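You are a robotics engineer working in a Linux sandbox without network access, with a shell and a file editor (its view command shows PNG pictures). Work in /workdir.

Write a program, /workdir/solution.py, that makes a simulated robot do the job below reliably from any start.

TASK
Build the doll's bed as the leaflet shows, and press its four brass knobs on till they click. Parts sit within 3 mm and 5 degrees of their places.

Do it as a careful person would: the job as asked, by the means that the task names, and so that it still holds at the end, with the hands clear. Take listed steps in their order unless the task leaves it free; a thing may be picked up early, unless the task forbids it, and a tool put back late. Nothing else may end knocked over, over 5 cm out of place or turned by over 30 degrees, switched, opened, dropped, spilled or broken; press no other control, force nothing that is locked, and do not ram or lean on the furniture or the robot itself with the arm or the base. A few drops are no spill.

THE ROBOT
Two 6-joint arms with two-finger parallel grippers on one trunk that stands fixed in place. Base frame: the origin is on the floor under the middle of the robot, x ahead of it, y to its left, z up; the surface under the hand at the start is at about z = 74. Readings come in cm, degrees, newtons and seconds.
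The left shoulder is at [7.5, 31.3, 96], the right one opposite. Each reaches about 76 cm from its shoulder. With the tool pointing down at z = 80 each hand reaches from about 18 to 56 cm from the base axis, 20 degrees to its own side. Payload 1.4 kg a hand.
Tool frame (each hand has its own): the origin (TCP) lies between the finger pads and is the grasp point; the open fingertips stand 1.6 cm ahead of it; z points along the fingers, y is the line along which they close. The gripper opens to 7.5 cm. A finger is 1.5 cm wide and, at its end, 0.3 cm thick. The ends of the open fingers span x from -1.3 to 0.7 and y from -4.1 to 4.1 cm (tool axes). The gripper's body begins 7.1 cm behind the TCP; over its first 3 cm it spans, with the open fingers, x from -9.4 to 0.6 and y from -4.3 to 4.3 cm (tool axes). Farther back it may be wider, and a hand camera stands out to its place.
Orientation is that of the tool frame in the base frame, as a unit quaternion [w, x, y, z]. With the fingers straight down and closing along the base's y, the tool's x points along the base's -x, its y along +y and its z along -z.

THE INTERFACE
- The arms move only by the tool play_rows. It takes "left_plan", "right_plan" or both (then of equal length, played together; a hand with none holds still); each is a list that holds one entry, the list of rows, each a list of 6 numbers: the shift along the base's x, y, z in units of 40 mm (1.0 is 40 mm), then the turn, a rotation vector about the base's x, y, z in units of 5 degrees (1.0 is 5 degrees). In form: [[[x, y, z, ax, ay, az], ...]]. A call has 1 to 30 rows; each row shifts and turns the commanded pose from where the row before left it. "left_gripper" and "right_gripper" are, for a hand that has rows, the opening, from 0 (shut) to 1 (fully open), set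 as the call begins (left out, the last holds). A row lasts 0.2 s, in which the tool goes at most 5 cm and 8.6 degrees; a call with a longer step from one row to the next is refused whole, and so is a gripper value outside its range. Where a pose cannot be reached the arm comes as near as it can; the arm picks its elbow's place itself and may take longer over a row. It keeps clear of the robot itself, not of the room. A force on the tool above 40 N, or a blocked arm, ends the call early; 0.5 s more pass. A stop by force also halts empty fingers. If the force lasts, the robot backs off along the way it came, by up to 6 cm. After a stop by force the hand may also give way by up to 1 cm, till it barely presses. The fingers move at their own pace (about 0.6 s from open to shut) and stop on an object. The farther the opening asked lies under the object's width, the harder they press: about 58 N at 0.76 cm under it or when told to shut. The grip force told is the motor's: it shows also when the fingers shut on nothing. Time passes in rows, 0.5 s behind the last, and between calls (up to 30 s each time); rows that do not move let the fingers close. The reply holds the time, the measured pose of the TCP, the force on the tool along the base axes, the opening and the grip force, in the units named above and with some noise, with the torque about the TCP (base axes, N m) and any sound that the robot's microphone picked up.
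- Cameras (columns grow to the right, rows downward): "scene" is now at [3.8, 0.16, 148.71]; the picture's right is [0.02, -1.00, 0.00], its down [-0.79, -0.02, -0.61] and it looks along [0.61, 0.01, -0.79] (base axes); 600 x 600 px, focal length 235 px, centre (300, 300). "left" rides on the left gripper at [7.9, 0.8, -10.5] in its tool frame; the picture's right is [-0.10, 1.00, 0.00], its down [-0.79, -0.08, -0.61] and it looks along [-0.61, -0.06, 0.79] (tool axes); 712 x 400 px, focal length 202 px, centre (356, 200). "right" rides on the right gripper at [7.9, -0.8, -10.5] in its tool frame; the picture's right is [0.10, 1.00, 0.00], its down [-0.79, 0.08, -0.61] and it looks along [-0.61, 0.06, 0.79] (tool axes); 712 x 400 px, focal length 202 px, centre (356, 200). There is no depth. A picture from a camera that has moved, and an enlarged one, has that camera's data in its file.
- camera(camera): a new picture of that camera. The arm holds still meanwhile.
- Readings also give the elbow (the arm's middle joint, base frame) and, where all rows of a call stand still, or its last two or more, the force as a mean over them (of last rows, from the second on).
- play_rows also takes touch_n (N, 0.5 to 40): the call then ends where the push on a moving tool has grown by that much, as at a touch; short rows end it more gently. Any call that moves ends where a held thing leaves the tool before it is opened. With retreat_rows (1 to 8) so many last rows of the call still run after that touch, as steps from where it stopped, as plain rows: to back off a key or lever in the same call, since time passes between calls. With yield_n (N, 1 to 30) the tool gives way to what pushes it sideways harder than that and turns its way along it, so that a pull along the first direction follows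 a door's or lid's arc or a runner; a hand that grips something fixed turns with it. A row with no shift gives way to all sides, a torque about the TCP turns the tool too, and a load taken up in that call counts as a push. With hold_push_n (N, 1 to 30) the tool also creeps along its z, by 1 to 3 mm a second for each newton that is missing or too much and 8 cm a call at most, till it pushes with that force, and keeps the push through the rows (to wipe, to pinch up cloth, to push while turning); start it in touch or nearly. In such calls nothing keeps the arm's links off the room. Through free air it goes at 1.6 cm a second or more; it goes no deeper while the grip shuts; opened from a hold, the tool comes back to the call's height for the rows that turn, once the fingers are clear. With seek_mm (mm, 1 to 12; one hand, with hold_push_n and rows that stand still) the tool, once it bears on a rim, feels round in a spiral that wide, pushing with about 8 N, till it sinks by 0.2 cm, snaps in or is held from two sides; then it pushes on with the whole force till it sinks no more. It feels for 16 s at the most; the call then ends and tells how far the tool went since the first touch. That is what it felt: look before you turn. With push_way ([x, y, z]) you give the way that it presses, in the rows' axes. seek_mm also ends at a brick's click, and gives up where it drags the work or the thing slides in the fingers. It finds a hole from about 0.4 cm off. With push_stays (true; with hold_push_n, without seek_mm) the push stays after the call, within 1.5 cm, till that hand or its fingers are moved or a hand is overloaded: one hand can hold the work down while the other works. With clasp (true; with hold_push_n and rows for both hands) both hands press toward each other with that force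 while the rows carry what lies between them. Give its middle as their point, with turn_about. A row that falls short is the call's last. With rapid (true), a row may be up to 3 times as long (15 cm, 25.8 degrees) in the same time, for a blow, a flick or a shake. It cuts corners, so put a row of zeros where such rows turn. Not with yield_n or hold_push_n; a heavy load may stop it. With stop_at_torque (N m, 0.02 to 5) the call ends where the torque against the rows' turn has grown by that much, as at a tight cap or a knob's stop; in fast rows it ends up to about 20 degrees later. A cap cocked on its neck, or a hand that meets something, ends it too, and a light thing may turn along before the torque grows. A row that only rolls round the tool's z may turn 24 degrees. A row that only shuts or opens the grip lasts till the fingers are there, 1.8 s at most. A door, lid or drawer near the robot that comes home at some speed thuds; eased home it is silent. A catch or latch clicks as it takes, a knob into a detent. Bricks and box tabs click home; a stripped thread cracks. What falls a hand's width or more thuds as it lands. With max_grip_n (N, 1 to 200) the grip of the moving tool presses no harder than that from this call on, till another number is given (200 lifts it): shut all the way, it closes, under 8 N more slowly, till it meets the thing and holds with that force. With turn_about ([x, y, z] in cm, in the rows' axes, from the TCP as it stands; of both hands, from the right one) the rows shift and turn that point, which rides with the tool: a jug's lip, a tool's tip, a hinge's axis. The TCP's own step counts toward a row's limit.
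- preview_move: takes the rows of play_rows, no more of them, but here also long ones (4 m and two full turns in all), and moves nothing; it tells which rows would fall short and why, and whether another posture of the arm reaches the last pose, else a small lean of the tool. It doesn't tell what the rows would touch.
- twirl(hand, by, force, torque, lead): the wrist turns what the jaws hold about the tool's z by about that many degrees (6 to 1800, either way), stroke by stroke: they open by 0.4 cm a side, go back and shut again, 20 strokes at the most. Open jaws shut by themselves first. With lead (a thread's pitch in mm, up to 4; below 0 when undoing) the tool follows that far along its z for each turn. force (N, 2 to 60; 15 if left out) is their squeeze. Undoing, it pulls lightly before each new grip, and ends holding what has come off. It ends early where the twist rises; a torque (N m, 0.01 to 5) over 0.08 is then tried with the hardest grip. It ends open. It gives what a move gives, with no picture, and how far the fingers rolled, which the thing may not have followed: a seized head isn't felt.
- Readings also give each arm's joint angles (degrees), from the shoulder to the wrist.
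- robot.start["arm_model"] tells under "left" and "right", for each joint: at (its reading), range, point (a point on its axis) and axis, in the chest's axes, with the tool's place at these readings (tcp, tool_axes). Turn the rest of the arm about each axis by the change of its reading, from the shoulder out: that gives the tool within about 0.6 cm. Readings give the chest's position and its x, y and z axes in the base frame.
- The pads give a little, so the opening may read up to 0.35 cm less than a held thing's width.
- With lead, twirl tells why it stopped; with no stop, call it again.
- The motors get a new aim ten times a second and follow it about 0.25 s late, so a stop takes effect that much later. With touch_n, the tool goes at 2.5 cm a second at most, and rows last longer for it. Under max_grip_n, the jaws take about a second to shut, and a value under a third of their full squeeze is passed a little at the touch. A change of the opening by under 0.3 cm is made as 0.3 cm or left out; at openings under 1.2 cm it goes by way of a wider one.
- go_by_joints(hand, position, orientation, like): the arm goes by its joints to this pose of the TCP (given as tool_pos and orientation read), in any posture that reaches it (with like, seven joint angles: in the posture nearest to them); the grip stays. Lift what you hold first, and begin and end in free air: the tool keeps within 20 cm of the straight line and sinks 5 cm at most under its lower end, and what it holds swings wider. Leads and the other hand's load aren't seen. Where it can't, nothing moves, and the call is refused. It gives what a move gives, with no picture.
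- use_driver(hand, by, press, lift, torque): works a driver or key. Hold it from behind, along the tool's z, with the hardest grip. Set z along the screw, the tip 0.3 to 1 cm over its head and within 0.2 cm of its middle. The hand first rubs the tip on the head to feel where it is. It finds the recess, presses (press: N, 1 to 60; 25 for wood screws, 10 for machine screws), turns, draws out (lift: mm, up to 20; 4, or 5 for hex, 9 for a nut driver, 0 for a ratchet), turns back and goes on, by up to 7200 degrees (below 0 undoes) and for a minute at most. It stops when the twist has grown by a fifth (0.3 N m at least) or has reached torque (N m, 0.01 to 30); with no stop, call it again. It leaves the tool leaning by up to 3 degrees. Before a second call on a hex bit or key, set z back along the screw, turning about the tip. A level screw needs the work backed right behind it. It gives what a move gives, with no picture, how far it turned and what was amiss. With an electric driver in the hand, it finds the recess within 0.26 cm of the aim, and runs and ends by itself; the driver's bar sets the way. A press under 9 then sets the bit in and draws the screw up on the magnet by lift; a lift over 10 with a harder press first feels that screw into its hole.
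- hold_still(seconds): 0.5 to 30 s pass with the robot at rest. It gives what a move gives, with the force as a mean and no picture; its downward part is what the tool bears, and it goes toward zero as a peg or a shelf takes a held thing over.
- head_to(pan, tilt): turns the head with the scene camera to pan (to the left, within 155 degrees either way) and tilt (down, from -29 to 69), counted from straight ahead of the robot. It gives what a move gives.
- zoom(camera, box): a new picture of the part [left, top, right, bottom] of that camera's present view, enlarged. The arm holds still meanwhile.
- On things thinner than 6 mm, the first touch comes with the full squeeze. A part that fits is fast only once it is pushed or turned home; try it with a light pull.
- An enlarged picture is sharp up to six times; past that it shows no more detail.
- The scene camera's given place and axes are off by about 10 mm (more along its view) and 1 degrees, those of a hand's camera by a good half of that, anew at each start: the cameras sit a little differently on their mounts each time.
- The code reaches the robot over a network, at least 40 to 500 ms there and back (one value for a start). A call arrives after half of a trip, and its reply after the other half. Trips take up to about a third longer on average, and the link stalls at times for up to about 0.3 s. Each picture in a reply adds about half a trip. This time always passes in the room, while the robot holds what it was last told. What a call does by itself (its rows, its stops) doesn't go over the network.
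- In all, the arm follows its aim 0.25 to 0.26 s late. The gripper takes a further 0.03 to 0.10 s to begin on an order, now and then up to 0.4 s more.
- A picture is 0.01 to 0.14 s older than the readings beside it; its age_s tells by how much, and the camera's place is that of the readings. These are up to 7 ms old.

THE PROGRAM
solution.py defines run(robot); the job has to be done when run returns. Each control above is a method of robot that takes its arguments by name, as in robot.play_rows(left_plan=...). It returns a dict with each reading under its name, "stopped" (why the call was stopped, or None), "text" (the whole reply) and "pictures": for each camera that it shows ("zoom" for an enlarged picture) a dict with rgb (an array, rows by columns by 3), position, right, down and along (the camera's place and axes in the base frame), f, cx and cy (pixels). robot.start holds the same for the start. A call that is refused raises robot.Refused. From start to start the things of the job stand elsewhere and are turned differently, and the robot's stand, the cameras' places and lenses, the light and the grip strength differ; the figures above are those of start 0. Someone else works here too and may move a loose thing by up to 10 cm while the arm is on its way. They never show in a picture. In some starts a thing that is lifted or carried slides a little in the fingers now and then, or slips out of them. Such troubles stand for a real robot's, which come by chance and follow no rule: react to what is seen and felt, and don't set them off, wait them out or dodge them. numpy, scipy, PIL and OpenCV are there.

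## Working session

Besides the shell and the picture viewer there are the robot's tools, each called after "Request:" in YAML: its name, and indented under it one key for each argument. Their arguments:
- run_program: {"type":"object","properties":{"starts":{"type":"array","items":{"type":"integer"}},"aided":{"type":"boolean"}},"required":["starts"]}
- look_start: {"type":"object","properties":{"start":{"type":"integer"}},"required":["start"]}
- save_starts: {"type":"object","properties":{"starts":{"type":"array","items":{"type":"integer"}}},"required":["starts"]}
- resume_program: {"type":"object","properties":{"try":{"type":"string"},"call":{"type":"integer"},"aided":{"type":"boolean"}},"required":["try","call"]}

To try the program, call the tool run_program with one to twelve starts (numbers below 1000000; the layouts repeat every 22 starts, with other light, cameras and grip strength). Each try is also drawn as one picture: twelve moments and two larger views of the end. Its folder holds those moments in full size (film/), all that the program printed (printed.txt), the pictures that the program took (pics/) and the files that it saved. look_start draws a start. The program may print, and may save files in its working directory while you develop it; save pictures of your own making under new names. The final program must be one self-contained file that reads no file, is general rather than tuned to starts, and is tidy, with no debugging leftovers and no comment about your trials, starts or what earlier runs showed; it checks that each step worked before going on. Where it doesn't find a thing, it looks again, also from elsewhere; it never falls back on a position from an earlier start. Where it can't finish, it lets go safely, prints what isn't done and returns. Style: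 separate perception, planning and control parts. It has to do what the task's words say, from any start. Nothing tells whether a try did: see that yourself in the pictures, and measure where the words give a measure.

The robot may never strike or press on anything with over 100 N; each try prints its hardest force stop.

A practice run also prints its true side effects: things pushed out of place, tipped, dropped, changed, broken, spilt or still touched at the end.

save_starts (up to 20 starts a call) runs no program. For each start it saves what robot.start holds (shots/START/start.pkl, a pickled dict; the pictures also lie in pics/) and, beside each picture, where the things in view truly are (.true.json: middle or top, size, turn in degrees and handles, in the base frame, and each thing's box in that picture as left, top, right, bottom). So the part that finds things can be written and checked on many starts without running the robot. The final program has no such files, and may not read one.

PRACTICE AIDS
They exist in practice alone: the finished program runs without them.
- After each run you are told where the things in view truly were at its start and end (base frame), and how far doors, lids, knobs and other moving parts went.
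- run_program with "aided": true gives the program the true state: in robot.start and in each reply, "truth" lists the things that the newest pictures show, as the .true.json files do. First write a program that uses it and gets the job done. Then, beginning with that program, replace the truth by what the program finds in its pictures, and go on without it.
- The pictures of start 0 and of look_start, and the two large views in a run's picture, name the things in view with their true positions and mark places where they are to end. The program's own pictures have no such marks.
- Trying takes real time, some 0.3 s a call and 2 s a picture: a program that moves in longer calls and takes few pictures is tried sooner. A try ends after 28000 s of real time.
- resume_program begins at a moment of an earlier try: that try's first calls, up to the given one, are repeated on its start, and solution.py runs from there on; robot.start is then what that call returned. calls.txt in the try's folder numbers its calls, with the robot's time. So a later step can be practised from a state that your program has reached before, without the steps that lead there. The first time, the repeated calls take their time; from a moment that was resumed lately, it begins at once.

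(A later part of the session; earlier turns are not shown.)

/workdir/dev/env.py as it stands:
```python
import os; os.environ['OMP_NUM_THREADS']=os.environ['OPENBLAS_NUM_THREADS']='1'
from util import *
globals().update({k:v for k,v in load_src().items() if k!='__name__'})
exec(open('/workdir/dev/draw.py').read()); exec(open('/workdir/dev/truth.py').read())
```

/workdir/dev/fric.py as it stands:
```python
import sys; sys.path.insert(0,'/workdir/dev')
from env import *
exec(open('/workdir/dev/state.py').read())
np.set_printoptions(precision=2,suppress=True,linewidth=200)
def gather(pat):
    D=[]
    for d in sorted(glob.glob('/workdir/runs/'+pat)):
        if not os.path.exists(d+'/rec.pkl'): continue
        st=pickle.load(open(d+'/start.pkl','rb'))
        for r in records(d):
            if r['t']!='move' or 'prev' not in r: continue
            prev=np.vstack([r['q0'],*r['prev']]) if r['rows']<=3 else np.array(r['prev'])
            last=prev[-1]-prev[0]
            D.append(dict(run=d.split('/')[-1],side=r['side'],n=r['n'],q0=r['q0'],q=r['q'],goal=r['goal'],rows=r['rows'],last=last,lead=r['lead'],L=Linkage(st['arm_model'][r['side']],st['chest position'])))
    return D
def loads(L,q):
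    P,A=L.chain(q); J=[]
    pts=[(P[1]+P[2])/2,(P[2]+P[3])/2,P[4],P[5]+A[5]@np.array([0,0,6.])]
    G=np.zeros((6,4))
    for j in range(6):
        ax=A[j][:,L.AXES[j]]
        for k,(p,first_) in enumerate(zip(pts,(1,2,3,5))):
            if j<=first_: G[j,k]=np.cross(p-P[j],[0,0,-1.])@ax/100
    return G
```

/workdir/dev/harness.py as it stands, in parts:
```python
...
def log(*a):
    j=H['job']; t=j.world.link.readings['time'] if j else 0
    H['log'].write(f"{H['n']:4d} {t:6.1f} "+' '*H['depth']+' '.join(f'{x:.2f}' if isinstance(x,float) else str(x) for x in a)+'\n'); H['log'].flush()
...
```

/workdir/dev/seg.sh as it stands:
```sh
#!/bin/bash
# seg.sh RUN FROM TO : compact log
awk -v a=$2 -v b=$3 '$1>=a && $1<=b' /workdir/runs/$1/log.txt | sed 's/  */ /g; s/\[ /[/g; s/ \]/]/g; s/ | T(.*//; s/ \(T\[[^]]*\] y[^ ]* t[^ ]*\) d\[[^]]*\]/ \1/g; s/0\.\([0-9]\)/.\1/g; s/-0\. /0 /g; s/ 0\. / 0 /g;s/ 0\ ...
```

```bash
cd /workdir && cat > /tmp/f.py <<'EOF'
exec(open('/workdir/dev/fric.py').read())
D=gather('01[23]_*')
for d in D: d['G']=loads(d['L'],d['q'])
from scipy.optimize import least_squares
mad=lambda r:1.48*np.median(np.abs(r))
keys=sorted({(d['run'],d['side']) for d in D})
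for j in range(6):
    rows=[]
    for d in D:
        w=np.sign(d['last'][j]); got=(d['q']-d['q0'])[j]
        if abs(d['last'][j])<.1 or abs(got)<.12 or d['run']=='013_start1' and 239<=d['n']<=560 or d['run']=='013_start4' and d['n']>300: continue
        if d['rows']<=3 and got*w<0: continue
        th=d['lead'][int(w)][j]-(d['q']-d['goal'])[j]
        rows.append((keys.index((d['run'],d['side'])),w,th,d['rows'],abs(d['last'][j]),abs(got),*d['G'][j]))
    A=np.array(rows); k=A[:,0].astype(int); w=A[:,1]; Y=A[:,2]; G=A[:,6:]; K=len(keys)
    tau=G@np.array([1,1,.6,.8]); big=np.minimum(A[:,5],3)/3; sp=np.minimum(A[:,4],4)/4
    def res(b):
        return np.r_[b[0]+b[1]*tau+b[6+k]*.15+w*((b[2]+b[3]*np.abs(tau))*(1+.15*b[6+K+k])+b[4]*big+b[5]*sp)-Y, .25*b[6:]]
    r=least_squares(res,np.zeros(6+2*K),loss='soft_l1',f_scale=.2)
    e=r.fun[:len(Y)]
    print(j+1,len(Y),r.x[:6],'droop sd %.2f scale sd %.2f'%(.15*r.x[6:6+K].std(),.15*r.x[6+K:].std()),'res nudge %.2f glide %.2f travel %.2f'%(mad(e[A[:,3]==1]),mad(e[(A[:,3]>1)&(A[:,3]<10)]),mad(e[A[:,3]>9])), 'bias',[round(float(np.median((e*w)[m])),2) for m in (A[:,3]==1,(A[:,3]>1)&(A[:,3]<10),A[:,3]>9)])
EOF
python /tmp/f.py
```

```text
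1 571 [ -0.03 -29.92   0.62  35.52  -0.1    0.01] droop sd 0.09 scale sd 0.11 res nudge 0.10 glide 0.12 travel 0.18 bias [0.0, 0.01, -0.0]
2 1464 [-0.16 -0.2   0.88  1.21 -0.26  0.21] droop sd 0.07 scale sd 0.06 res nudge 0.23 glide 0.23 travel 0.30 bias [-0.01, 0.0, 0.0]
3 1200 [ 0.3  -1.14  0.62  1.21 -0.18  0.17] droop sd 0.08 scale sd 0.08 res nudge 0.54 glide 0.32 travel 0.29 bias [0.12, -0.02, 0.01]
4 1414 [-0.1  -0.52  1.51  2.02 -0.42  0.6 ] droop sd 0.09 scale sd 0.09 res nudge 0.38 glide 0.33 travel 0.24 bias [-0.03, 0.04, -0.03]
5 639 [-0.05 -7.5   1.27  0.68 -0.36  0.88] droop sd 0.11 scale sd 0.11 res nudge 0.19 glide 0.23 travel 0.25 bias [-0.0, 0.04, 0.0]
6 783 [-0.02 10.02  0.95 39.17 -0.18  0.48] droop sd 0.05 scale sd 0.09 res nudge 0.12 glide 0.18 travel 0.19 bias [-0.01, 0.07, -0.02]
```

```bash
cd /workdir && cat > /tmp/f.py <<'EOF'
exec(open('/workdir/dev/fric.py').read())
D=[d for d in gather('01[23]_*') if not( d['run']=='013_start1' and 239<=d['n']<=560 or d['run']=='013_start4' and d['n']>300)]
im=np.full((900,1500,3),255,np.uint8)
DR=[(0,0),(-.16,-.2),(.3,-1.14),(-.1,-.5),(-.05,0),(0,0)];FR=[(.6,0),(.8,1.21),(.58,1.21),(1.5,2),(1.25,0),(.95,0)]
for j in range(6):
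    ox,oy=j%3*500+150,j//3*450+380
    P=lambda x,y:(int(ox+x*150),int(oy-y*150))
    for v in np.arange(-1,2.6,.5): cv2.line(im,P(v,-.4),P(v,2.4),(220,)*3); cv2.line(im,P(-1,v),P(2.2,v),(220,)*3) if -.4<v<2.4 else 0
    cv2.line(im,P(0,0),P(2,2),(0,0,0)); cv2.putText(im,f'J{j+1}',P(-.9,2.2),0,.7,(0,0,0))
    for d in D:
        w=np.sign(d['last'][j]); got=(d['q']-d['q0'])[j]
        if d['rows']>2 or abs(d['last'][j])<.04 or np.abs(d['last']).max()>3: continue
        tau=loads(d['L'],d['q'])[j]@np.array([1,1,.6,.8])
        x=w*(d['goal'][j]-d['q0'][j]+d['lead'][int(w)][j]-DR[j][0]-DR[j][1]*tau)-FR[j][0]-FR[j][1]*abs(tau)
        cv2.circle(im,P(x,got*w),2,(255,0,0) if w>0 else (0,0,255),-1)
cv2.imwrite('/tmp/f.png',im[...,::-1])
EOF
python /tmp/f.py
```

```text
(no output)
```

View /tmp/f.png

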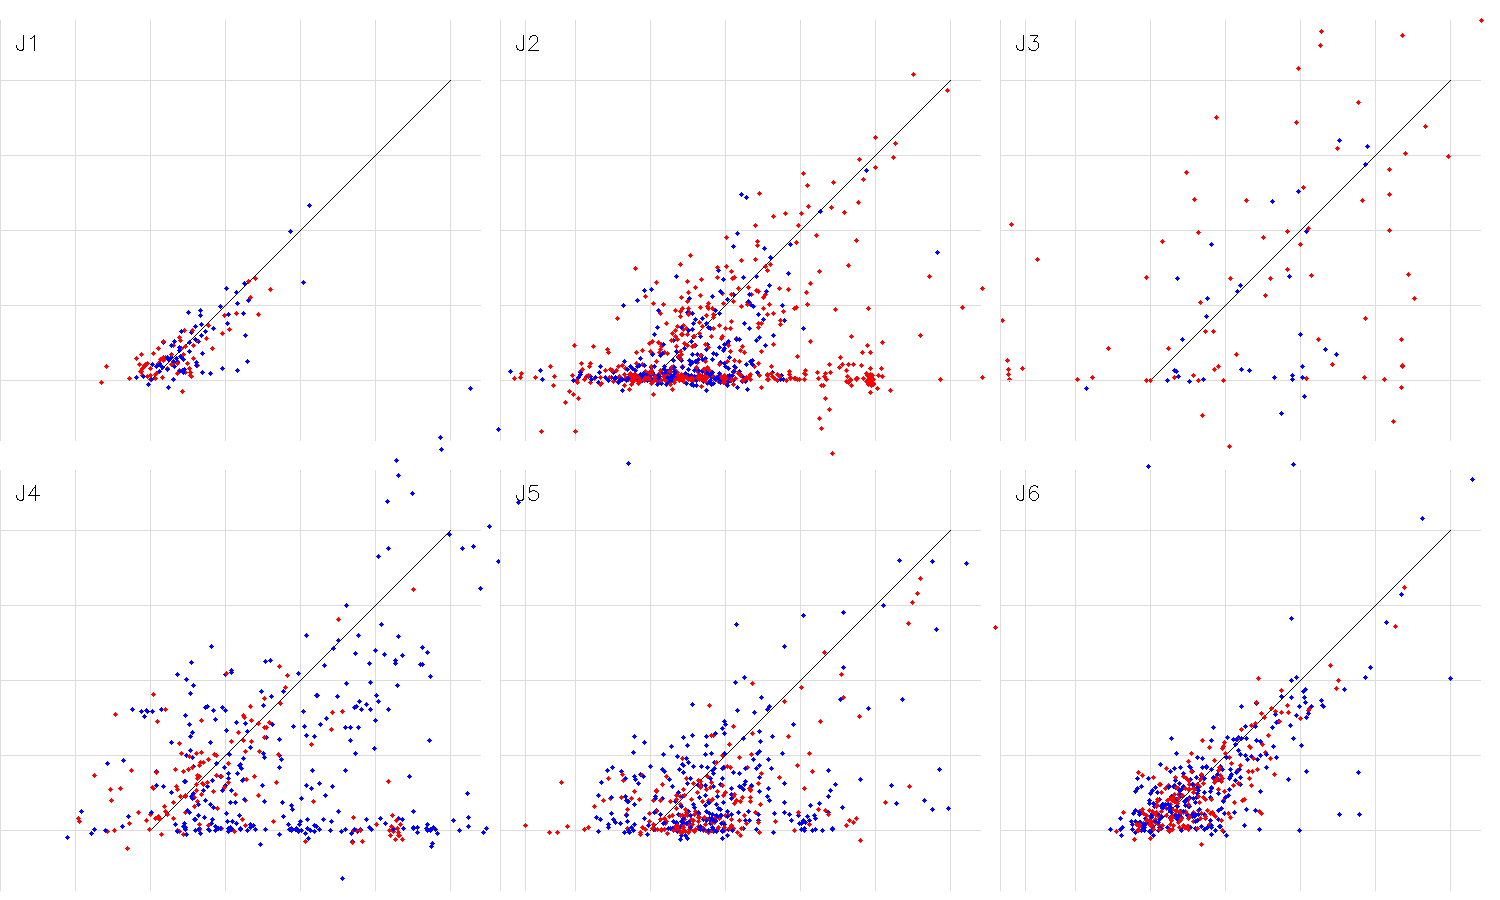

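```bash
cd /workdir && cat > /tmp/f.py <<'EOF'
exec(open('/workdir/dev/fric.py').read())
D=[d for d in gather('01[23]_*') if not( d['run']=='013_start1' and 239<=d['n']<=560 or d['run']=='013_start4' and d['n']>300)]
DR=[(0,0),(-.16,-.2),(.3,-1.14),(-.1,-.5),(-.05,0),(0,0)];FR=[(.6,0),(.8,1.21),(.58,1.21),(1.5,2),(1.25,0),(.95,0)]
keys=sorted({(d['run'],d['side']) for d in D})
for j in range(6):
    R=[]
    for d in D:
        w=np.sign(d['last'][j]); got=(d['q']-d['q0'])[j]
        if abs(d['last'][j])<.1 or abs(got)<.12 or d['rows']<=3 and got*w<0: continue
        tau=loads(d['L'],d['q'])[j]@np.array([1,1,.6,.8])
        th=d['lead'][int(w)][j]-(d['q']-d['goal'])[j]
        R.append((keys.index((d['run'],d['side'])),d['q'][j],w,np.clip(th-DR[j][0]-DR[j][1]*tau-w*(FR[j][0]+FR[j][1]*abs(tau)),-1,1)))
    R=np.array(R); fs=np.arange(.004,1.2,.002)
    for name,y in (('bias',R[:,3]),('fric',R[:,3]*R[:,2])):
        pw=np.zeros(len(fs)); n=0
        for k in range(len(keys)):
            m=R[:,0]==k
            if m.sum()<25: continue
            e=y[m]-y[m].mean(); pw+=np.abs(np.exp(2j*np.pi*fs[:,None]*R[m,1])@e)**2/m.sum()*2; n+=e@e
        pw/=n; b=np.argsort(-pw)[:3]; print(j+1,name,'period',1/fs[b],'explained',pw[b],'median %.2f'%np.median(pw))
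EOF
python /tmp/f.py
```

```text
1 bias period [3.85 3.82 3.88] explained [0.27 0.26 0.25] median 0.08
1 fric period [10.    3.82  9.8 ] explained [0.24 0.23 0.22] median 0.06
2 bias period [3.76 4.1  7.81] explained [0.1 0.1 0.1] median 0.05
2 fric period [3.36 6.02 3.73] explained [0.08 0.08 0.08] median 0.04
3 bias period [5.75 5.68 5.81] explained [0.11 0.11 0.11] median 0.04
3 fric period [4.67 4.63 4.72] explained [0.12 0.11 0.11] median 0.04
4 bias period [15.15 15.62 14.71] explained [0.1 0.1 0.1] median 0.05
4 fric period [5.43 5.38 5.49] explained [0.12 0.12 0.12] median 0.04
5 bias period [29.41 31.25  6.33] explained [0.17 0.16 0.16] median 0.04
5 fric period [33.33 35.71 31.25] explained [0.17 0.16 0.15] median 0.03
6 bias period [1.53 2.25 2.24] explained [0.18 0.18 0.18] median 0.08
6 fric period [1.64 1.03 1.64] explained [0.09 0.09 0.08] median 0.05
```

```bash
cd /workdir && cat > dev/ev.sh <<'EOF'
#!/bin/bash
# ev.sh RUN [FROM TO] : events only
awk -v a=${2:-0} -v b=${3:-99999} '$1>=a && $1<=b' /workdir/runs/$1/log.txt | grep -E "SETBACK|MOVE|CONFIRM|FORGET|!!|END|ENTER|PRESS |SQUARE|found|lookout None|Error" | sed 's/  */ /g; s/^ //; s/ slot (.*T\[/ T[/; s/ d\[.*//; s/ rough False//; s/\(\.[0-9]\)[0-9]/\1/g; s/ t0\.0)/)/g; s/,74\.9 / /g' | cut -d' ' -f1,3- | awk '{ if ($2=="ENTER") {e=e substr($3,1,1)} else { if (e!="") printf "%s ", e; e=""; print } }' | cut -c1-${4:-125}
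EOF
chmod +x dev/ev.sh; dev/ev.sh 013_start4 | head -50; echo; dev/ev.sh 013_start9 | head -14; echo; dev/ev.sh 013_start7 | head -30
```

```text
8 found ['tall end(56.7,3.3 y-179.7)', 'short end(40.4,-21.7 y105.5)', 'tall panel(49.3,-46.1,75.5 y0.3)', 'short panel(49.3,
17 MOVE slat (37.2,2.1,74.7 y40.5 t1.1) -> park (35.1,-39.1 y77.7) right cost 4.6 lean 15
28 MOVE knob (32.1,-28.1,75.9 y-117.1 t84.6) -> park (40.1,-50.2,76.0 y131.3 t90.0) right cost 9.1 rough True lean 14
45 MOVE tall end (56.8,3.5 y0.2) -> tall end (42.0,1.3 y0.3) left cost 2.1 lean 30
70 CONFIRM True tall end (41.9,1.2 y0.2) T[41.2, 1.5, 83.5] y-90.0 t0
70 MOVE short end (40.5,-21.8 y105.4) -> short end (42.0,-25.7 y0.2) right cost 1.1 lean 0
114 CONFIRM True short end (42.0,-25.6 y0.2) T[41.2, -25.3, 81.5] y90.0 t0
114 MOVE rail (48.0,10.2 y179.9) -> far rail (47.7,-12.1,79.2 y90.2) right cost 2.0 lean 30
TT 187 CONFIRM True far rail (47.8,-12.1,79.3 y90.0 t0.6) T[47.1, -12.0, 80.9] y90.0 t0
187 MOVE rail (48.0,14.8 y-0.6) -> near rail (36.1,-12.0,79.2 y-89.9) left cost 2.6 lean 30
FFFFF 580 !! play_rows None left hand out of reach, approached as far as the arm can: row 2 (row 2: the arm would meet the ot
580 SETBACK the arm stopped: a pose was out of reach
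588 !! play_rows stopped in row 1 (left hand): the force on the tool passed its limit at 40 N (the readings are from after th
588 SETBACK the arm stopped: stopped in row 1 (left hand): the force on the tool passed its limit at 40 N (the readings are f
589 !! go_by_joints None stops so far: 1, the hardest at 40 N
590 !! play_rows None stops so far: 1, the hardest at 40 N
591 !! play_rows None stops so far: 1, the hardest at 40 N
595 FORGET rail (43.4,13.7 y-16.6 t1.0)
595 FORGET tall end (41.3,0.8 y0.1)
595 FORGET short end (41.2,-25.6 y-1.7)
595 MOVE knob (29.5,-17.1,75.1 y173.5 t89.6) -> park (41.2,12.2,76.0 y-37.7 t90.0) left cost 5.9 lean 15
596 !! play_rows None stops so far: 1, the hardest at 40 N
597 !! play_rows None stops so far: 1, the hardest at 40 N
600 !! play_rows None stops so far: 1, the hardest at 40 N
601 !! play_rows None stops so far: 1, the hardest at 40 N
602 !! play_rows None stops so far: 1, the hardest at 40 N
603 !! play_rows None stops so far: 1, the hardest at 40 N
604 !! play_rows None stops so far: 1, the hardest at 40 N
605 !! play_rows None stops so far: 1, the hardest at 40 N
606 !! play_rows None stops so far: 1, the hardest at 40 N
607 !! play_rows None stops so far: 1, the hardest at 40 N
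608 !! play_rows None stops so far: 1, the hardest at 40 N
609 !! play_rows None stops so far: 1, the hardest at 40 N
610 !! play_rows None stops so far: 1, the hardest at 40 N
611 !! play_rows None stops so far: 1, the hardest at 40 N
617 !! play_rows None stops so far: 1, the hardest at 40 N
618 !! play_rows None stops so far: 1, the hardest at 40 N
619 !! play_rows None stops so far: 1, the hardest at 40 N
620 !! play_rows None stops so far: 1, the hardest at 40 N
621 !! play_rows None stops so far: 1, the hardest at 40 N
622 !! play_rows None stops so far: 1, the hardest at 40 N
623 !! play_rows None stops so far: 1, the hardest at 40 N
625 !! play_rows None stops so far: 1, the hardest at 40 N
626 found ['rail(26.4,-35.8,77.0 y96.6 t180.0)']
627 !! play_rows None stops so far: 1, the hardest at 40 N
629 !! play_rows None stops so far: 1, the hardest at 40 N
631 !! play_rows None stops so far: 1, the hardest at 40 N
632 !! play_rows None stops so far: 1, the hardest at 40 N
633 SETBACK no tall end was within reach
634 !! play_rows None stops so far: 1, the hardest at 40 N

8 found ['tall end(61.5,19.1 y0.2)', 'short end(51.2,-15.6 y165.4)', 'tall panel(54.1,-30.4,75.5 y0.2)', 'short panel(54.1,-2
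17 MOVE slat (43.1,16.6,74.8 y173.9 t0.4) -> park (51.1,40.3 y84.5) left cost 5.7 lean 30
34 MOVE knob (40.2,8.8,76.0 y-97.9 t87.9) -> park (41.1,-35.7,76.0 y-113.9 t90.0) right cost 5.0 lean 13
49 MOVE knob (54.4,-0.4,76.0 y67.2 t90.9) -> park (63.2,-1.3,76.0 y-50.4 t90.0) right cost 22.1 lean 44
62 MOVE knob (63.2,-1.3,76.0 y111.2 t90.0) -> park (63.2,-1.3,76.0 y-50.4 t90.0) right cost 22.3 lean 45
74 MOVE knob (63.2,-1.3,76.0 y111.2 t90.0) -> park (63.2,-1.3,76.0 y-50.4 t90.0) right cost 22.3 lean 45
86 MOVE knob (63.2,-1.3,76.0 y111.2 t90.0) -> park (63.2,-1.3,76.0 y-50.4 t90.0) right cost 22.3 lean 45
97 MOVE knob (63.2,-1.3,76.0 y111.2 t90.0) -> park (63.2,-1.3,76.0 y-50.4 t90.0) right cost 22.3 lean 45
109 MOVE knob (63.2,-1.3,76.0 y111.2 t90.0) -> park (63.2,-1.3,76.0 y-50.4 t90.0) right cost 22.3 lean 45
120 MOVE knob (63.2,-1.3,76.0 y111.2 t90.0) -> park (63.2,-1.3,76.0 y-50.4 t90.0) right cost 22.3 lean 45
131 MOVE knob (63.2,-1.3,76.0 y111.2 t90.0) -> park (63.2,-1.3,76.0 y-50.4 t90.0) right cost 22.3 lean 45
143 MOVE knob (63.2,-1.3,76.0 y111.2 t90.0) -> park (63.2,-1.3,76.0 y-50.4 t90.0) right cost 22.3 lean 45
154 MOVE knob (63.2,-1.3,76.0 y111.2 t90.0) -> park (63.2,-1.3,76.0 y-50.4 t90.0) right cost 22.3 lean 45
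165 MOVE knob (63.2,-1.3,76.0 y111.2 t90.0) -> park (63.2,-1.3,76.0 y-50.4 t90.0) right cost 22.3 lean 45

8 found ['tall end(56.8,13.7 y-179.8)', 'short end(50.9,-21.3 y0.2)', 'tall panel(49.4,-35.8,75.5 y-179.7)', 'short panel(49.
17 MOVE slat (34.9,5.2,74.6 y62.8 t0.7) -> park (45.5,37.4 y66.9) left cost 4.6 lean 15
34 MOVE knob (30.1,-20.1,75.3 y-81.5 t85.3) -> park (36.4,-41.2,76.0 y39.6 t90.0) right cost 8.8 rough True lean 20
47 SETBACK something keeps the fingers from the knob
52 MOVE knob (38.2,-14.4,76.0 y115.6 t89.5) -> park (36.1,-40.6,76.0 y-132.8 t90.0) right cost 4.1 lean 16
68 MOVE knob (30.1,-20.3,75.0 y-76.8 t88.5) -> park (36.0,28.3,76.0 y5.1 t90.0) left cost 6.9 lean 11
95 MOVE tall end (56.9,13.6 y0.3) -> tall end (42.2,7.1 y0.2) left cost 1.5 lean 15
123 CONFIRM True tall end (42.1,7.1 y0.3) T[41.3, 7.0, 83.5] y-90.0 t0
123 MOVE short end (51.0,-21.4 y0.3) -> short end (42.2,-19.8 y0.3) right cost 1.1 lean 0
154 CONFIRM True short end (42.2,-19.8 y-0.0) T[41.3, -19.9, 81.5] y-90.0 t0
154 MOVE rail (52.1,-3.6 y49.3) -> far rail (47.9,-6.3,79.2 y90.3) right cost 1.3 lean 15
157 SETBACK the rail lies otherwise than thought
162 MOVE rail (52.4,25.0 y7.4) -> park (46.4,14.7 y3.8) left cost 6.0 lean 0
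175 MOVE rail (46.4,14.7 y-176.2) -> far rail (48.2,-6.2,79.2 y90.5) right cost 2.3 lean 30
180 SETBACK the rail lies otherwise than thought
186 MOVE rail (44.5,14.7,77.4 y-176.1 t178.7) -> park (60.5,-22.7,77.9 y-62.4 t180.0) right cost 36.0 lean 29
208 MOVE rail (60.5,-22.7,77.9 y-62.4 t180.0) -> park (59.9,-23.0,77.9 y115.1 t180.0) right cost 35.3 lean 15
223 MOVE rail (59.9,-23.0,77.9 y-64.9 t180.0) -> park (59.9,-23.0,77.9 y115.1 t180.0) right cost 35.4 lean 15
225 SETBACK the rail lies otherwise than thought
230 MOVE rail (60.9,-24.9 y-65.4) -> far rail (48.0,-6.3,79.2 y90.3) right cost 5.3 rough True lean 10
TT 291 CONFIRM True far rail (47.9,-6.2,79.3 y90.2 t0.3) T[47.1, -6.4, 80.9] y90.0 t0
291 SETBACK no rail was within reach
297 SETBACK no rail was within reach
301 SETBACK no rail was within reach
305 SETBACK no rail was within reach
305 END undone ["the near rail isn't in", "the slat 5 isn't in"]
```

```bash
cd /workdir && dev/seg.sh 013_start4 196 250 135 | grep -v "^[0-9]* FIT" ; dev/seg.sh 013_start4 560 590 150| grep -v "^[0-9]* FIT" | tail -22
```

```text
196 mv r 17 d [-2.87 32.47 31.68 4.51 -44.87 -109.37] e [.07 .49 -.29 .13 .1 .26]
201 study off [-.45 2.49 2.16 -.45 2.67 2.12] [-.48 2.49 3.06 -.48 2.67 3.02] T[38.0, -11.5, 84.9] y-9.0 t2 T[41.2, -25.4, 81.5] y9.0 t
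202 mv l 4 d [-2.77 -5.63 1.9 -6.18 -1.94 -2.67] e [-.01 1.32 .41 -.31 -.25 -.1]
206 study off [-.32 -.03 .48 -.32 -.19 .84] [-.3 -.03 1.38 -.3 -.19 1.74] T[35.3, -11.7, 83.4] y-9.0 t3 T[41.2, -25.4, 81.5] y9.0 t0 T[
206 steer [2.3 .3 9.2 0 .7 .2 2.3 1.7 7.1]
207 mv l 1 d [-.33 -1.63 0 .27 -.62 .34] e [-.02 .94 -.29 -.07 .12 -.24]
208 mv l 1 d [0 -.78 0 .25 -.2 .25] e [-.01 .78 .59 -.25 -.09 -.07]
209 mv l 1 d [0 -1.15 0 0 .09 .2] e [.03 .56 .49 -.31 .01 .04]
210 mv l 1 d [0 -.75 0 -.26 0 -.16] e [.04 -.46 .79 -.54 .01 .15]
210 steered 4 [.7 -.4 -.9 0 .2 0 .7 -.7 .5]
211 mv l 4 d [.31 2.5 -1.23 -.09 1.12 -.28] e [-.13 -1.03 .22 -.4 -.23 -.13]
215 study off [.26 .2 1.63 .26 .09 1.11] [.32 .2 2.53 .32 .09 2.01] T[35.6, -12.2, 84.1] y-9.0 t1 T[41.2, -25.4, 81.5] y9.0 t0 T[41.3, 
215 steer [.9 -.1 -7.2 0 .3 -.1 1.3 1.1 -4.1]
216 mv l 1 d [0 1.14 0 0 .07 .31] e [.06 -1.12 .11 -.11 .03 .02]
217 mv l 1 d [0 1.08 0 0 0 -.12] e [.02 -1.04 -.11 .07 -.01 .07]
218 mv l 1 d [0 1.08 0 0 .15 0] e [-.06 -1.06 -.03 -.02 -.11 .03]
219 mv l 1 d [0 1.07 0 0 -.12 -.12] e [.05 -1.02 -.07 .02 .08 .09]
220 mv l 1 d [0 1.06 0 0 0 0] e [-.06 -1.05 .01 .02 0 .04]
221 mv l 1 d [0 1.05 0 0 -.15 -.14] e [.05 -1.12 .24 -.18 .18 -.04]
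222 mv l 1 d [0 1. 0 0 0 0] e [0 -.75 -.45 .07 -.01 .06]
223 mv l 1 d [0 .77 .42 0 0 0] e [.02 -.79 -.35 -.01 .01 .01]
223 steered 8 [-1.6 -1.1 -6.5 0 -.7 -.1 -2. -.7 -3.1]
227 study off [.37 .28 1.63 .37 .24 1.03] [.42 .28 2.53 .42 .24 1.93] T[35.7, -12.3, 84.1] y-9.0 t1 T[41.2, -25.5, 81.5] y9.0 t0 T[41.3
227 steer [-1.9 -.8 -7.2 0 -.5 -.1 -2.1 -.4 -3.6]
228 mv l 1 d [0 .9 .36 0 0 0] e [-.07 -.67 -.81 .24 -.01 -.02]
229 mv l 1 d [0 .76 .6 0 0 .24] e [-.09 -.74 -.59 -.01 -.01 -.2]
230 mv l 1 d [.15 .79 .51 0 0 0] e [-.04 -.83 -.41 -.08 .11 -.04]
231 mv l 1 d [0 .76 .54 0 -.17 .16] e [0 -.7 -.53 -.12 .15 -.03]
232 mv l 1 d [0 .58 .75 0 0 .12] e [.02 -.84 -.21 -.42 -.01 -.05]
233 mv l 1 d [0 .59 .71 0 0 0] e [-.03 -.91 -.01 -.6 0 .01]
234 mv l 1 d [0 .92 0 .57 -.18 0] e [-.05 -.94 .03 -.57 .08 -.01]
235 mv l 1 d [0 .59 .68 0 -.24 0] e [-.02 -.63 -.58 -.19 .28 .01]
235 steered 8 [-6.1 -.2 -7. 0 -.5 -.1 -8. -1.4 -2.2]
239 study off [.41 .29 1.65 .43 .29 .75] [.48 .29 2.55 .5 .29 1.66] T[35.7, -12.4, 83.9] y-9.0 t1 T[41.2, -25.5, 81.5] y9.0 t0 T[41.3, 
239 steer [-3. -.9 -7.3 0 -.7 -.1 -5.4 -1.4 -2.]
240 mv l 1 d [-.33 .66 .59 0 -1.01 0] e [.14 -1.15 .41 -.81 .67 -.04]
241 mv l 1 d [-.35 .64 .61 0 -1.26 .22] e [.18 -.83 -.2 -.36 .86 -.12]
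242 mv l 1 d [-.27 .61 .64 0 -1.14 .16] e [.22 -.61 -.64 -.03 .99 .3]
243 mv l 1 d [-.23 .59 .67 0 -1.03 -.29] e [.19 -.63 -.59 -.07 .9 .17]
244 mv l 1 d [0 .93 0 .55 -.36 -.25] e [0 -.92 0 -.56 .36 .15]
245 mv l 1 d [0 .92 0 .56 -.37 -.15] e [.01 -.93 -.04 -.5 .36 .04]
246 mv l 1 d [0 .96 0 .55 -.3 0] e [-.01 -1.01 .14 -.63 .31 .06]
247 mv l 1 d [-.22 .64 .61 0 -.98 0] e [.15 -.53 -.89 .12 .78 -.01]
247 steered 8 [-5.7 -.2 -7.4 0 0 -.1 -7.7 -1.5 -2.4]
575 steered 8 [34.1 5.8 .1 .1 8.8 0 42.9 8.1 -5.3]
579 study off [-1.14 -.58 .76 -1.11 -.25 -.28] [-1.89 -.58 1.64 -1.87 -.25 .6] T[34.0, -9.9, 82.9] y-91.0 t12 T[39.5, -25.2, 83.0] y87.0 t9 T[39.8, 1.
579 steer [32.4 6. -2.1 .1 6.8 0 25.2 1.9 4.]
580 !! play_rows None left hand out of reach, approached as far as the arm can: row 2 (row 2: the arm would meet the other arm; short by 2.3 cm and 6.
580 mv l 1 d [-2.87 4.2 -6.47 0 -8.88 -1.4] e [1.24 -3.49 5.76 .88 5.12 .18]
580 SETBACK the arm stopped: a pose was out of reach
580 ---- take_stock
582 mv l 25 d [43.56 -24.97 5.89 -2.38 8.98 -33.31] e [.18 -.54 -2.29 1.91 .78 0]
584 mv l 7 d [.13 4.37 7.03 -9.87 -.42 .16] e [-.13 -4.88 -4.04 5.95 .18 .1]
584 steer [4.2 .2 29.6 1. 0 .6 4.2 .2 29.7]
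585 mv l 1 d [.19 7.07 0 -1.23 0 0] e [-.07 -5.79 -2.31 3.03 -.1 .1]
586 mv l 1 d [0 6.18 1.55 -2.23 0 0] e [-.11 -5.77 -2.26 2.91 -.01 0]
587 mv l 1 d [0 6.16 1.55 -2.26 -.29 0] e [-.17 -5.91 -1.9 2.59 -.19 0]
587 steered 3 [4.5 .1 29.3 1.3 .1 .6 4.5 .1 29.2]
587 room 4.00 1.40
588 !! play_rows stopped in row 1 (left hand): the force on the tool passed its limit at 40 N (the readings are from after the stop); the commanded po
588 grip 4.00 -> 3.05
588 SETBACK the arm stopped: stopped in row 1 (left hand): the force on the tool passed its limit at 40 N (the readings are from after the stop); the 
588 ---- take_stock
589 !! go_by_joints None stops so far: 1, the hardest at 40 N
590 !! play_rows None stops so far: 1, the hardest at 40 N
590 mv l 18 d [28.94 -85.55 2.08 26.02 3.28 1.29] e [-.36 .58 .1 -.09 .07 .78]
```

View /workdir/runs/013_start4/film.png

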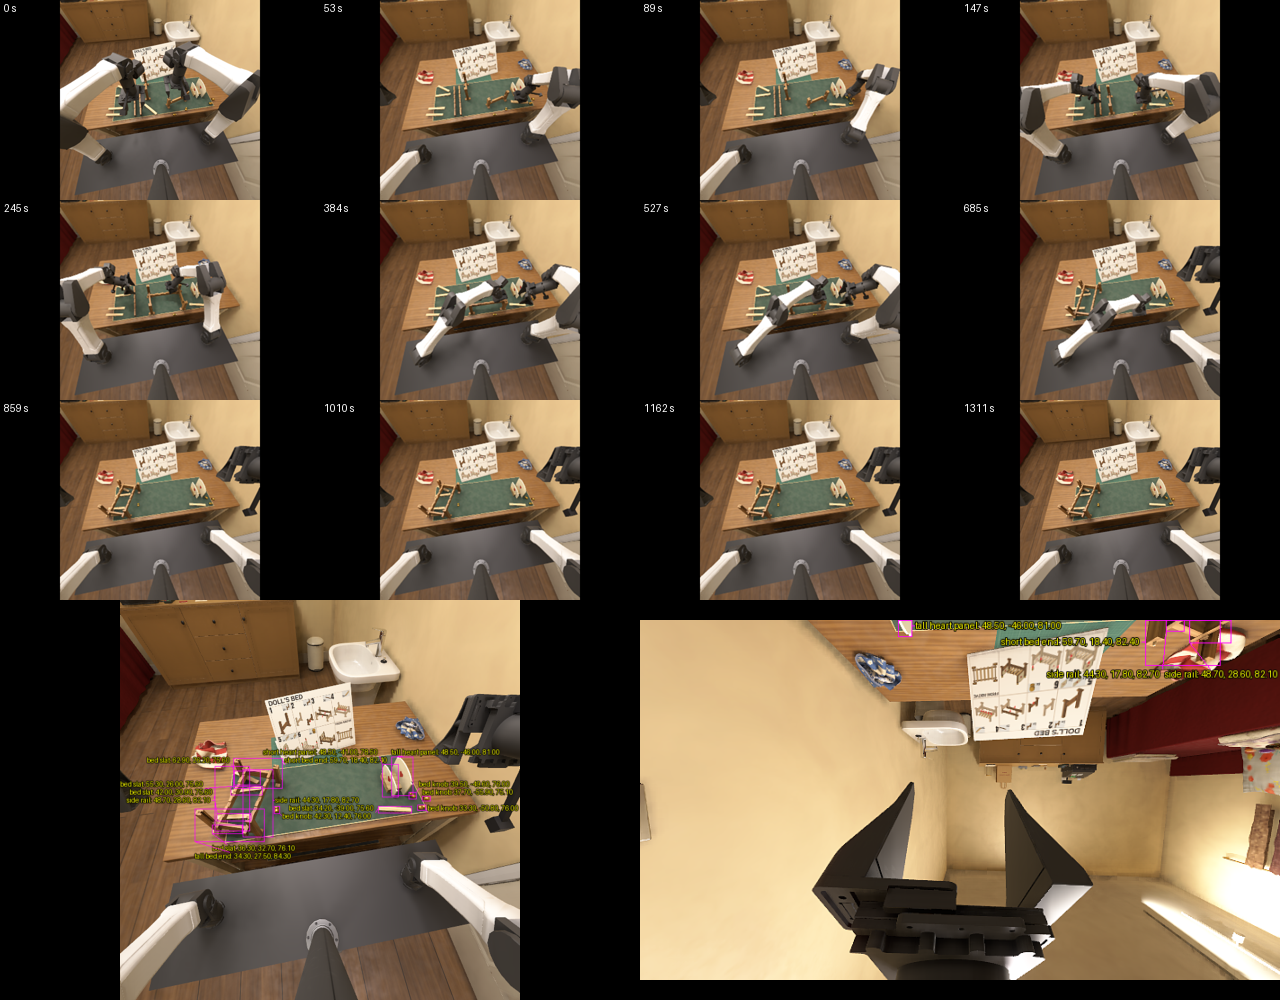

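```bash
cd /workdir && cat dev/rp.py; cat src/c_fit.py
```

```text
import sys; sys.path.insert(0,'/workdir/dev')
from env import *
exec(open('/workdir/dev/state.py').read())
class Run:
    def __init__(s,name):
        s.d='/workdir/runs/'+name; s.st=pickle.load(open(s.d+'/start.pkl','rb')); s.R=records(s.d); s.job=Job(FakeRobot(s.st)); s.W=s.job.world
        s.files=[f for f in sorted(glob.glob(s.d+'/pics/*.png'),key=lambda f:int(os.path.basename(f).split('_')[0])) if not os.path.basename(f).startswith('000')]
        s.cams={'scene':s.W.scene,**{a.side:a.camera for a in s.W.arms}}; s.fits={r['k']:r for r in s.R if r['t']=='fit'}
    def view(s,cam,i,meta=None): return View({**load_pic(s.files[i]),**(meta or {})},s.cams[cam])
    def at(s,k,when='before'):
        r=s.fits[k]; restore(s.job,r[when]); W=s.W; arm={a.side:a for a in W.arms}.get(r['arm'])
        return [s.view(*v) for v in r['views'] if v[1] is not None],arm,{(W.bed if t=='bed' else W.parts[t]):b for t,b in r['suspects'].items() if t is not None and when=='before'}
    def draw(s,V,scale=1): return [overlay(v,s.W.things+[s.W.board],s.W.screens,4,scale) for v in V]
if __name__=='__main__':
    r=Run(sys.argv[1]); ims=[]
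    for k in sys.argv[2:]:
        k,*sel=k.split(':'); V,a,S=r.at(int(k.rstrip('b')),'before' if k[-1]=='b' else 'after'); ims+=r.draw([V[int(i)] for i in sel] if sel else V)
    sheet(ims,2 if len(ims)!=3 else 3,'/tmp/l.png')


# ======================================================================================
# Perception: fitting models to the edges in pictures
# ======================================================================================

class View:
    """A picture with the frame of its camera (x right, y down, z along)."""

    BINS = 8
    BLOOM = 0.7  # pixels by which the bright side of an edge grows, for its slope in the log picture

    def __init__(self, picture, camera):
        self.rgb = np.ascontiguousarray(picture["rgb"])
        self.camera = camera
        self.f = float(picture["f"])
        self.centre = np.array([picture["cx"], picture["cy"]], float) - 0.5
        self.size = np.array(self.rgb.shape[1::-1])
        self.log = np.log(self.rgb.astype(np.float32) + 24)
        self.smooth = cv2.GaussianBlur(self.log, (0, 0), 0.9)
        self._edge_maps, self._blurred = {}, {}

    def project(self, points):
        """Pixels and depths of points."""
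        local = self.camera.pose.inv(points)
        depth = local[..., 2]
        return self.centre + self.f * local[..., :2] / np.maximum(depth, 0.1)[..., None], depth

    def shows(self, points, border=2):
        pixels, depth = self.project(points)
        return (depth > 1) & np.all((pixels > border) & (pixels < self.size - 1 - border), -1)

    def rays(self, pixels):
        flat = (np.asarray(pixels, float) - self.centre) / self.f
        return np.concatenate([flat, np.ones_like(flat[..., :1])], -1) @ self.camera.pose.R.T

    def on_level(self, pixels, z):
        rays, eye = self.rays(pixels), self.camera.pose.p
        return eye + rays * ((z - eye[2]) / rays[..., 2:])

    def blurred(self, sigma):
        if sigma not in self._blurred:
            self._blurred[sigma] = cv2.GaussianBlur(self.log, (0, 0), sigma)
        return self._blurred[sigma]

    def outside(self, bodies):
        """The bodies, less the camera's own housing."""
        return [b for b in bodies if not (b.solid is CAMERA_MOUNT and b.parent is self.camera.parent)]

    def cover(self, bodies):
        """Mask of the pixels that these bodies take up."""
        mask = np.zeros(self.rgb.shape[:2], np.uint8)
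        for body in self.outside(bodies):
            for low, high in body.solid.bulk:
                pixels, depth = self.project(body.pose(box(*np.c_[low, high].ravel())))
                if depth.max() > 1:
                    hull = cv2.convexHull(np.clip(pixels, -9000, 9000).astype(np.int32))
                    cv2.fillConvexPoly(mask, hull, 1)
        return mask

    def edge_map(self, shrink):
        """Edge strength for each direction of the normal, in a shrunken picture."""
        if shrink not in self._edge_maps:
            small = cv2.resize(self.smooth, None, fx=1 / shrink, fy=1 / shrink,
                               interpolation=cv2.INTER_AREA)
            gx, gy = (cv2.Sobel(small, cv2.CV_32F, a, 1 - a, scale=1 / 8) for a in (1, 0))
            total = np.ones((1, 3), np.float32)
            xx, yy, xy = (cv2.transform(a * b, total) for a, b in ((gx, gx), (gy, gy), (gx, gy)))
            power = np.sqrt(xx + yy) + 1e-6
            strength = power / (power + 0.09)
            c, s = (xx - yy) / power ** 2, 2 * xy / power ** 2
            maps = []
            for angle in np.arange(self.BINS) * 2 * np.pi / self.BINS:
                match = np.maximum(c * np.float32(np.cos(angle)) + s * np.float32(np.sin(angle)), 0)
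                maps.append(np.pad(cv2.GaussianBlur(strength * match ** 2, (0, 0), 0.8), 1))
            self._edge_maps[shrink] = np.array(maps)
        return self._edge_maps[shrink]

    def edges_across(self, pixels, normals, reach, keep=4):
        """Offsets and strengths of the clearest edges along each normal."""
        step = max(1.0, reach / 14)
        along = np.arange(-np.ceil(reach / step) - 2, np.ceil(reach / step) + 3) * step
        tangents = normals[:, ::-1] * (1, -1)
        image = self.smooth if step < 1.5 else self.blurred(round(step) * 0.6)
        profile = 0
        for side in (-2.0, 0.0, 2.0):
            grid = (pixels + side * tangents)[:, None] + along[:, None] * normals[:, None]
            profile = profile + cv2.remap(image, grid.astype(np.float32), None, cv2.INTER_LINEAR,
                                          borderMode=cv2.BORDER_REPLICATE) / 3
        rise = (profile[:, 2:] - profile[:, :-2]) / 2
        slope = np.linalg.norm(rise, axis=2)
        before, here, after = slope[:, :-2], slope[:, 1:-1], slope[:, 2:]
        peaks = np.where((here >= before) & (here > after), here, 0)
        fine = 0.5 * (before - after) / np.minimum(before - 2 * here + after, -1e-9)
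        best = np.argsort(-peaks, axis=1)[:, :keep]
        bloom = self.BLOOM * rise[:, 1:-1].mean(2)
        offsets = np.take_along_axis(along[2:-2] + step * (np.clip(fine, -1, 1) + bloom), best, 1)
        peaks = np.take_along_axis(peaks, best, 1) ** 2
        return offsets, peaks / (peaks + 0.05 ** 2)


class Outline:
    """Points on the edges of one body that one view shows."""

    def __init__(self, view, body, others, spacing):
        self.view, self.body = view, body
        solid, pose, eye = body.solid, body.pose, view.camera.pose.p
        sight = pose.inv(eye) - solid.points
        face_a, face_b = (np.sum(sight * n, 1) > 0 for n in (solid.normals_a, solid.normals_b))
        index = np.flatnonzero((face_a ^ face_b) | (solid.sharp & face_a))
        index = index[view.shows(pose(solid.points[index]), 3)]
        self.points, self.tangents, self.lines = (a[index] for a in (solid.points, solid.tangents, solid.lines))
        pixels, normals, length = self.image()
        direction = np.round(np.arctan2(normals[:, 1], normals[:, 0]) / np.pi * 6) % 6
        cell = np.floor(pixels / spacing)
        key = ((cell[:, 0] * 1000 + cell[:, 1]) * 6 + direction) * 64 + self.lines % 64
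        index = np.unique(key, return_index=True)[1]
        index = index[length[index] > 0.2]
        for other in others:
            if len(index):
                into = other.pose.inv
                grow = -0.015 if other is body else other.solid.veil
                index = index[~other.solid.hides((into @ pose)(self.points[index]), into(eye), grow)]
        self.points, self.tangents, self.lines = (a[index] for a in (self.points, self.tangents, self.lines))

    def image(self):
        """Pixels, unit normals in the picture, and foreshortening of the edge points."""
        pose = self.body.pose
        pixels, depth = self.view.project(pose(self.points))
        way = self.view.project(pose(self.points + 0.01 * self.tangents))[0] - pixels
        length = np.linalg.norm(way, axis=1) * depth / (0.01 * self.view.f)
        return pixels, unit(way)[:, ::-1] * (1, -1), length

    def motion(self, free):
        """Pixel motion of each point for a unit step of each unknown."""
        points, camera = self.body.pose(self.points), self.view.camera.pose
        local = camera.inv(points)
        columns = []
        for frame, basis in free.items():
            sign = self.body.rides_on(frame) - self.view.camera.rides_on(frame)
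            axes = np.eye(3) if frame.parent is None else frame.parent.pose.R
            shift, turn = (axes @ basis[:3]).T, (axes @ basis[3:]).T
            columns.append(sign * (shift + cross(turn[None], (points - frame.pose.p)[:, None])))
        move = np.concatenate(columns, 1) @ camera.R
        flat = local[:, None, :2] / local[:, None, 2:]
        return (move[..., :2] - flat * move[..., 2:]) * (self.view.f / local[:, 2, None, None])


def freedom(shift, turn):
    """Independent uncertainties of a pose: cm along, and degrees about, its parent's axes."""
    basis = np.diag(np.r_[np.broadcast_to(shift, 3), np.radians(np.broadcast_to(turn, 3))])
    return basis[:, basis.any(0)]


def on_table(shift, turn):
    return freedom((shift, shift, 0), (0, 0, turn))


class Fit:
    """Moves frames, each within its uncertainty, till the bodies' edges meet the pictures'."""

    POINT_ERROR, LINE_ERROR = 0.6, 0.3  # pixels
    MODEL_ERROR, MISMATCH = 0.02, 0.035

    def __init__(self, views, bodies, free, screens=(), spacing=9):
        self.views, self.bodies, self.free, self.spacing = views, list(bodies), free, spacing
        self.screens = self.bodies + [s for s in screens if s not in self.bodies]
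        self.start = {frame: frame.local for frame in free}
        ends = np.cumsum([basis.shape[1] for basis in free.values()])
        self.slots = {f: slice(e - b.shape[1], e) for (f, b), e in zip(free.items(), ends)}
        self.x = np.zeros(ends[-1])
        self.covariance = np.eye(ends[-1])
        self.support = {}

    def set(self, x):
        self.x = x
        for frame, basis in self.free.items():
            twist, start = basis @ x[self.slots[frame]], self.start[frame]
            frame.local = Pose(start.p + twist[:3], rot_vec(twist[3:]) @ start.R)

    def search_for(self, frame, bodies, views=None):
        """Coarse search for one of the frames alone, by some of the bodies."""
        frame.local = self.start[frame]
        alone = Fit(views or self.views, bodies, {frame: self.free[frame]}, self.screens, self.spacing)
        alone.search(tries=300 * len(alone.x))
        self.x[self.slots[frame]] = alone.x

    def undo(self):
        self.set(np.zeros_like(self.x))

    def outlines(self, spacing):
        centres = np.array([s.pose(s.solid.centre) for s in self.screens])
        radii = np.array([s.solid.radius + s.solid.veil for s in self.screens])
        found = []
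        for view in self.views:
            rays = centres - view.camera.pose.p
            away = np.linalg.norm(rays, axis=1)
            spread = np.where(away > radii, np.arcsin(np.minimum(radii / away, 1)), np.pi)
            frame = unit(view.rays([(0, 0), view.size / 2, view.size]))
            field = np.arccos(frame @ frame[1] - 1e-9).max()
            for i, body in enumerate(self.bodies):
                if np.arccos(unit(rays[i]) @ frame[1] * 0.999999) < field + spread[i]:
                    apart = np.arccos(unit(rays) @ unit(rays[i]) * 0.999999)
                    before = (apart < spread + spread[i]) & (away - radii < away[i] + radii[i])
                    others = view.outside(self.screens[k] for k in np.flatnonzero(before))
                    found.append(Outline(view, body, others, spacing))
        return [outline for outline in found if len(outline.points) > 2]

    def search(self, tries=2500, most=260):
        """Coarse search for the best overlay within the uncertainties; returns its score."""
        random = np.random.default_rng(0)
        outlines = self.outlines(self.spacing)
        if not outlines:
            return 0.0
        sets = []
        for outline in outlines:
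            pixels, normals, _ = outline.image()
            pick = random.permutation(len(pixels))[:max(25, most // len(outlines))]
            angle = np.arctan2(normals[pick, 1], normals[pick, 0])
            bins = np.round(angle / np.pi * View.BINS).astype(int) % View.BINS
            sets.append((outline.view, pixels[pick], bins, outline.motion(self.free)[pick]))
        count = sum(len(pixels) for _, pixels, _, _ in sets)
        spread = sum(np.einsum("nka,nla->kl", m, m) for *_, m in sets) / count
        power, axes = np.linalg.eigh(spread)
        reach = np.sqrt(np.maximum(power, 1e-9))
        blur = max(1.5, reach.max() / 3.5)
        steps = (random.normal(size=(tries, len(reach))) * 1.2 * reach / np.hypot(reach, blur)) @ axes.T
        while True:
            score = -0.004 * np.sum((self.x + steps) ** 2, 1)
            for view, pixels, bins, motion in sets:
                own = np.sqrt(np.mean(np.sum(motion ** 2, (1, 2))) / reach.dot(reach))
                shrink = int(2 ** np.clip(np.round(np.log2(blur * own / 1.3 + 1e-9)), 0, 4))
                maps = view.edge_map(shrink)
                spots = [np.clip((pixels[:, a] + steps @ motion[..., a].T + 0.5) / shrink + 1,
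                                 0, maps.shape[2 - a] - 1).astype(np.int32) for a in (0, 1)]
                score = score + maps[bins, spots[1], spots[0]].sum(1) / count
            order = np.argsort(-score)
            if blur <= 1.5:
                self.set(self.x + steps[order[0]])
                return float(score[order[0]])
            wander = np.minimum(1.0 * blur / reach, 0.8)
            blur = max(1.5, blur / 1.6)
            parents = steps[order[(random.random(tries // 2) ** 2 * tries / 25).astype(int)]]
            steps = np.vstack([steps[order[:20]],
                               parents + (random.normal(size=parents.shape) * wander) @ axes.T])

    def _measure(self, outlines, reach):
        """For all edge points: their motion, the edges near them, their lines, and pixels to the cm."""
        parts, lines = [], 0
        for outline in outlines:
            pixels, normals, _ = outline.image()
            scale = outline.view.f / outline.view.project(outline.body.pose(outline.points))[1]
            own = np.unique(outline.lines, return_inverse=True)[1]
            within = max(reach, 2.5 * np.hypot(0.6, self.MISMATCH * np.median(scale)))
            parts.append((np.einsum("nka,na->nk", outline.motion(self.free), normals),
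                          *outline.view.edges_across(pixels, normals, within), own + lines, scale))
            lines += own.max() + 1
        return [np.concatenate(part) for part in zip(*parts)]

    def _solve(self, rows, offsets, like, lines, scale):
        """The least-squares step and its normal matrix; the points of a line share one error."""
        share = like.sum(1) + 1e-9
        rows = np.c_[rows, np.sum(like * offsets, 1) / share]
        weight = share / self.POINT_ERROR ** 2
        common = np.hypot(self.LINE_ERROR, self.MODEL_ERROR * scale)
        by_line = sparse.csr_matrix((weight * common, (lines, np.arange(len(lines)))))
        sums = by_line @ rows
        normal = rows.T @ (rows * weight[:, None]) - sums.T @ (sums / (1 + by_line @ common)[:, None])
        pull, normal = normal[:-1, -1] - self.x, normal[:-1, :-1] + np.eye(len(self.x))
        return np.linalg.solve(normal, pull), normal

    def refine(self, reaches=(8, 4)):
        """Least squares on the nearest edges; `support` then tells how well each body fits."""
        self.support = {}
        for reach in reaches:
            outlines = self.outlines(self.spacing)
            if not outlines:
                return self
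            rows, offsets, strength, lines, scale = self._measure(outlines, reach)
            step, blur = np.zeros_like(self.x), np.hypot(0.6, self.MISMATCH * scale)[:, None]
            for width in np.geomspace(reach / 2, reach / 8, 6):
                miss = offsets - (rows @ step)[:, None]
                like = strength * np.exp(-0.5 * miss ** 2 / (width ** 2 + blur ** 2))
                like /= like.sum(1, keepdims=True) + 0.25
                step, normal = self._solve(rows, offsets, like, lines, scale)
            self.set(self.x + step)
        self.covariance = np.linalg.inv(normal)
        hits = np.split(like.sum(1) / 0.8, np.cumsum([len(o.points) for o in outlines])[:-1])
        for outline, hit in zip(outlines, hits):
            self.support.setdefault(outline.body, []).extend(hit)
        return self

    def quality(self, body=None):
        """Share of a body's edge points (or of all) that lie on an edge in the pictures."""
        hits = [h for b, own in self.support.items() if body in (None, b) for h in own]
        return float(np.sum(hits) / (len(hits) + 4))

    def seen(self, body):
        return len(self.support.get(body, ()))
```

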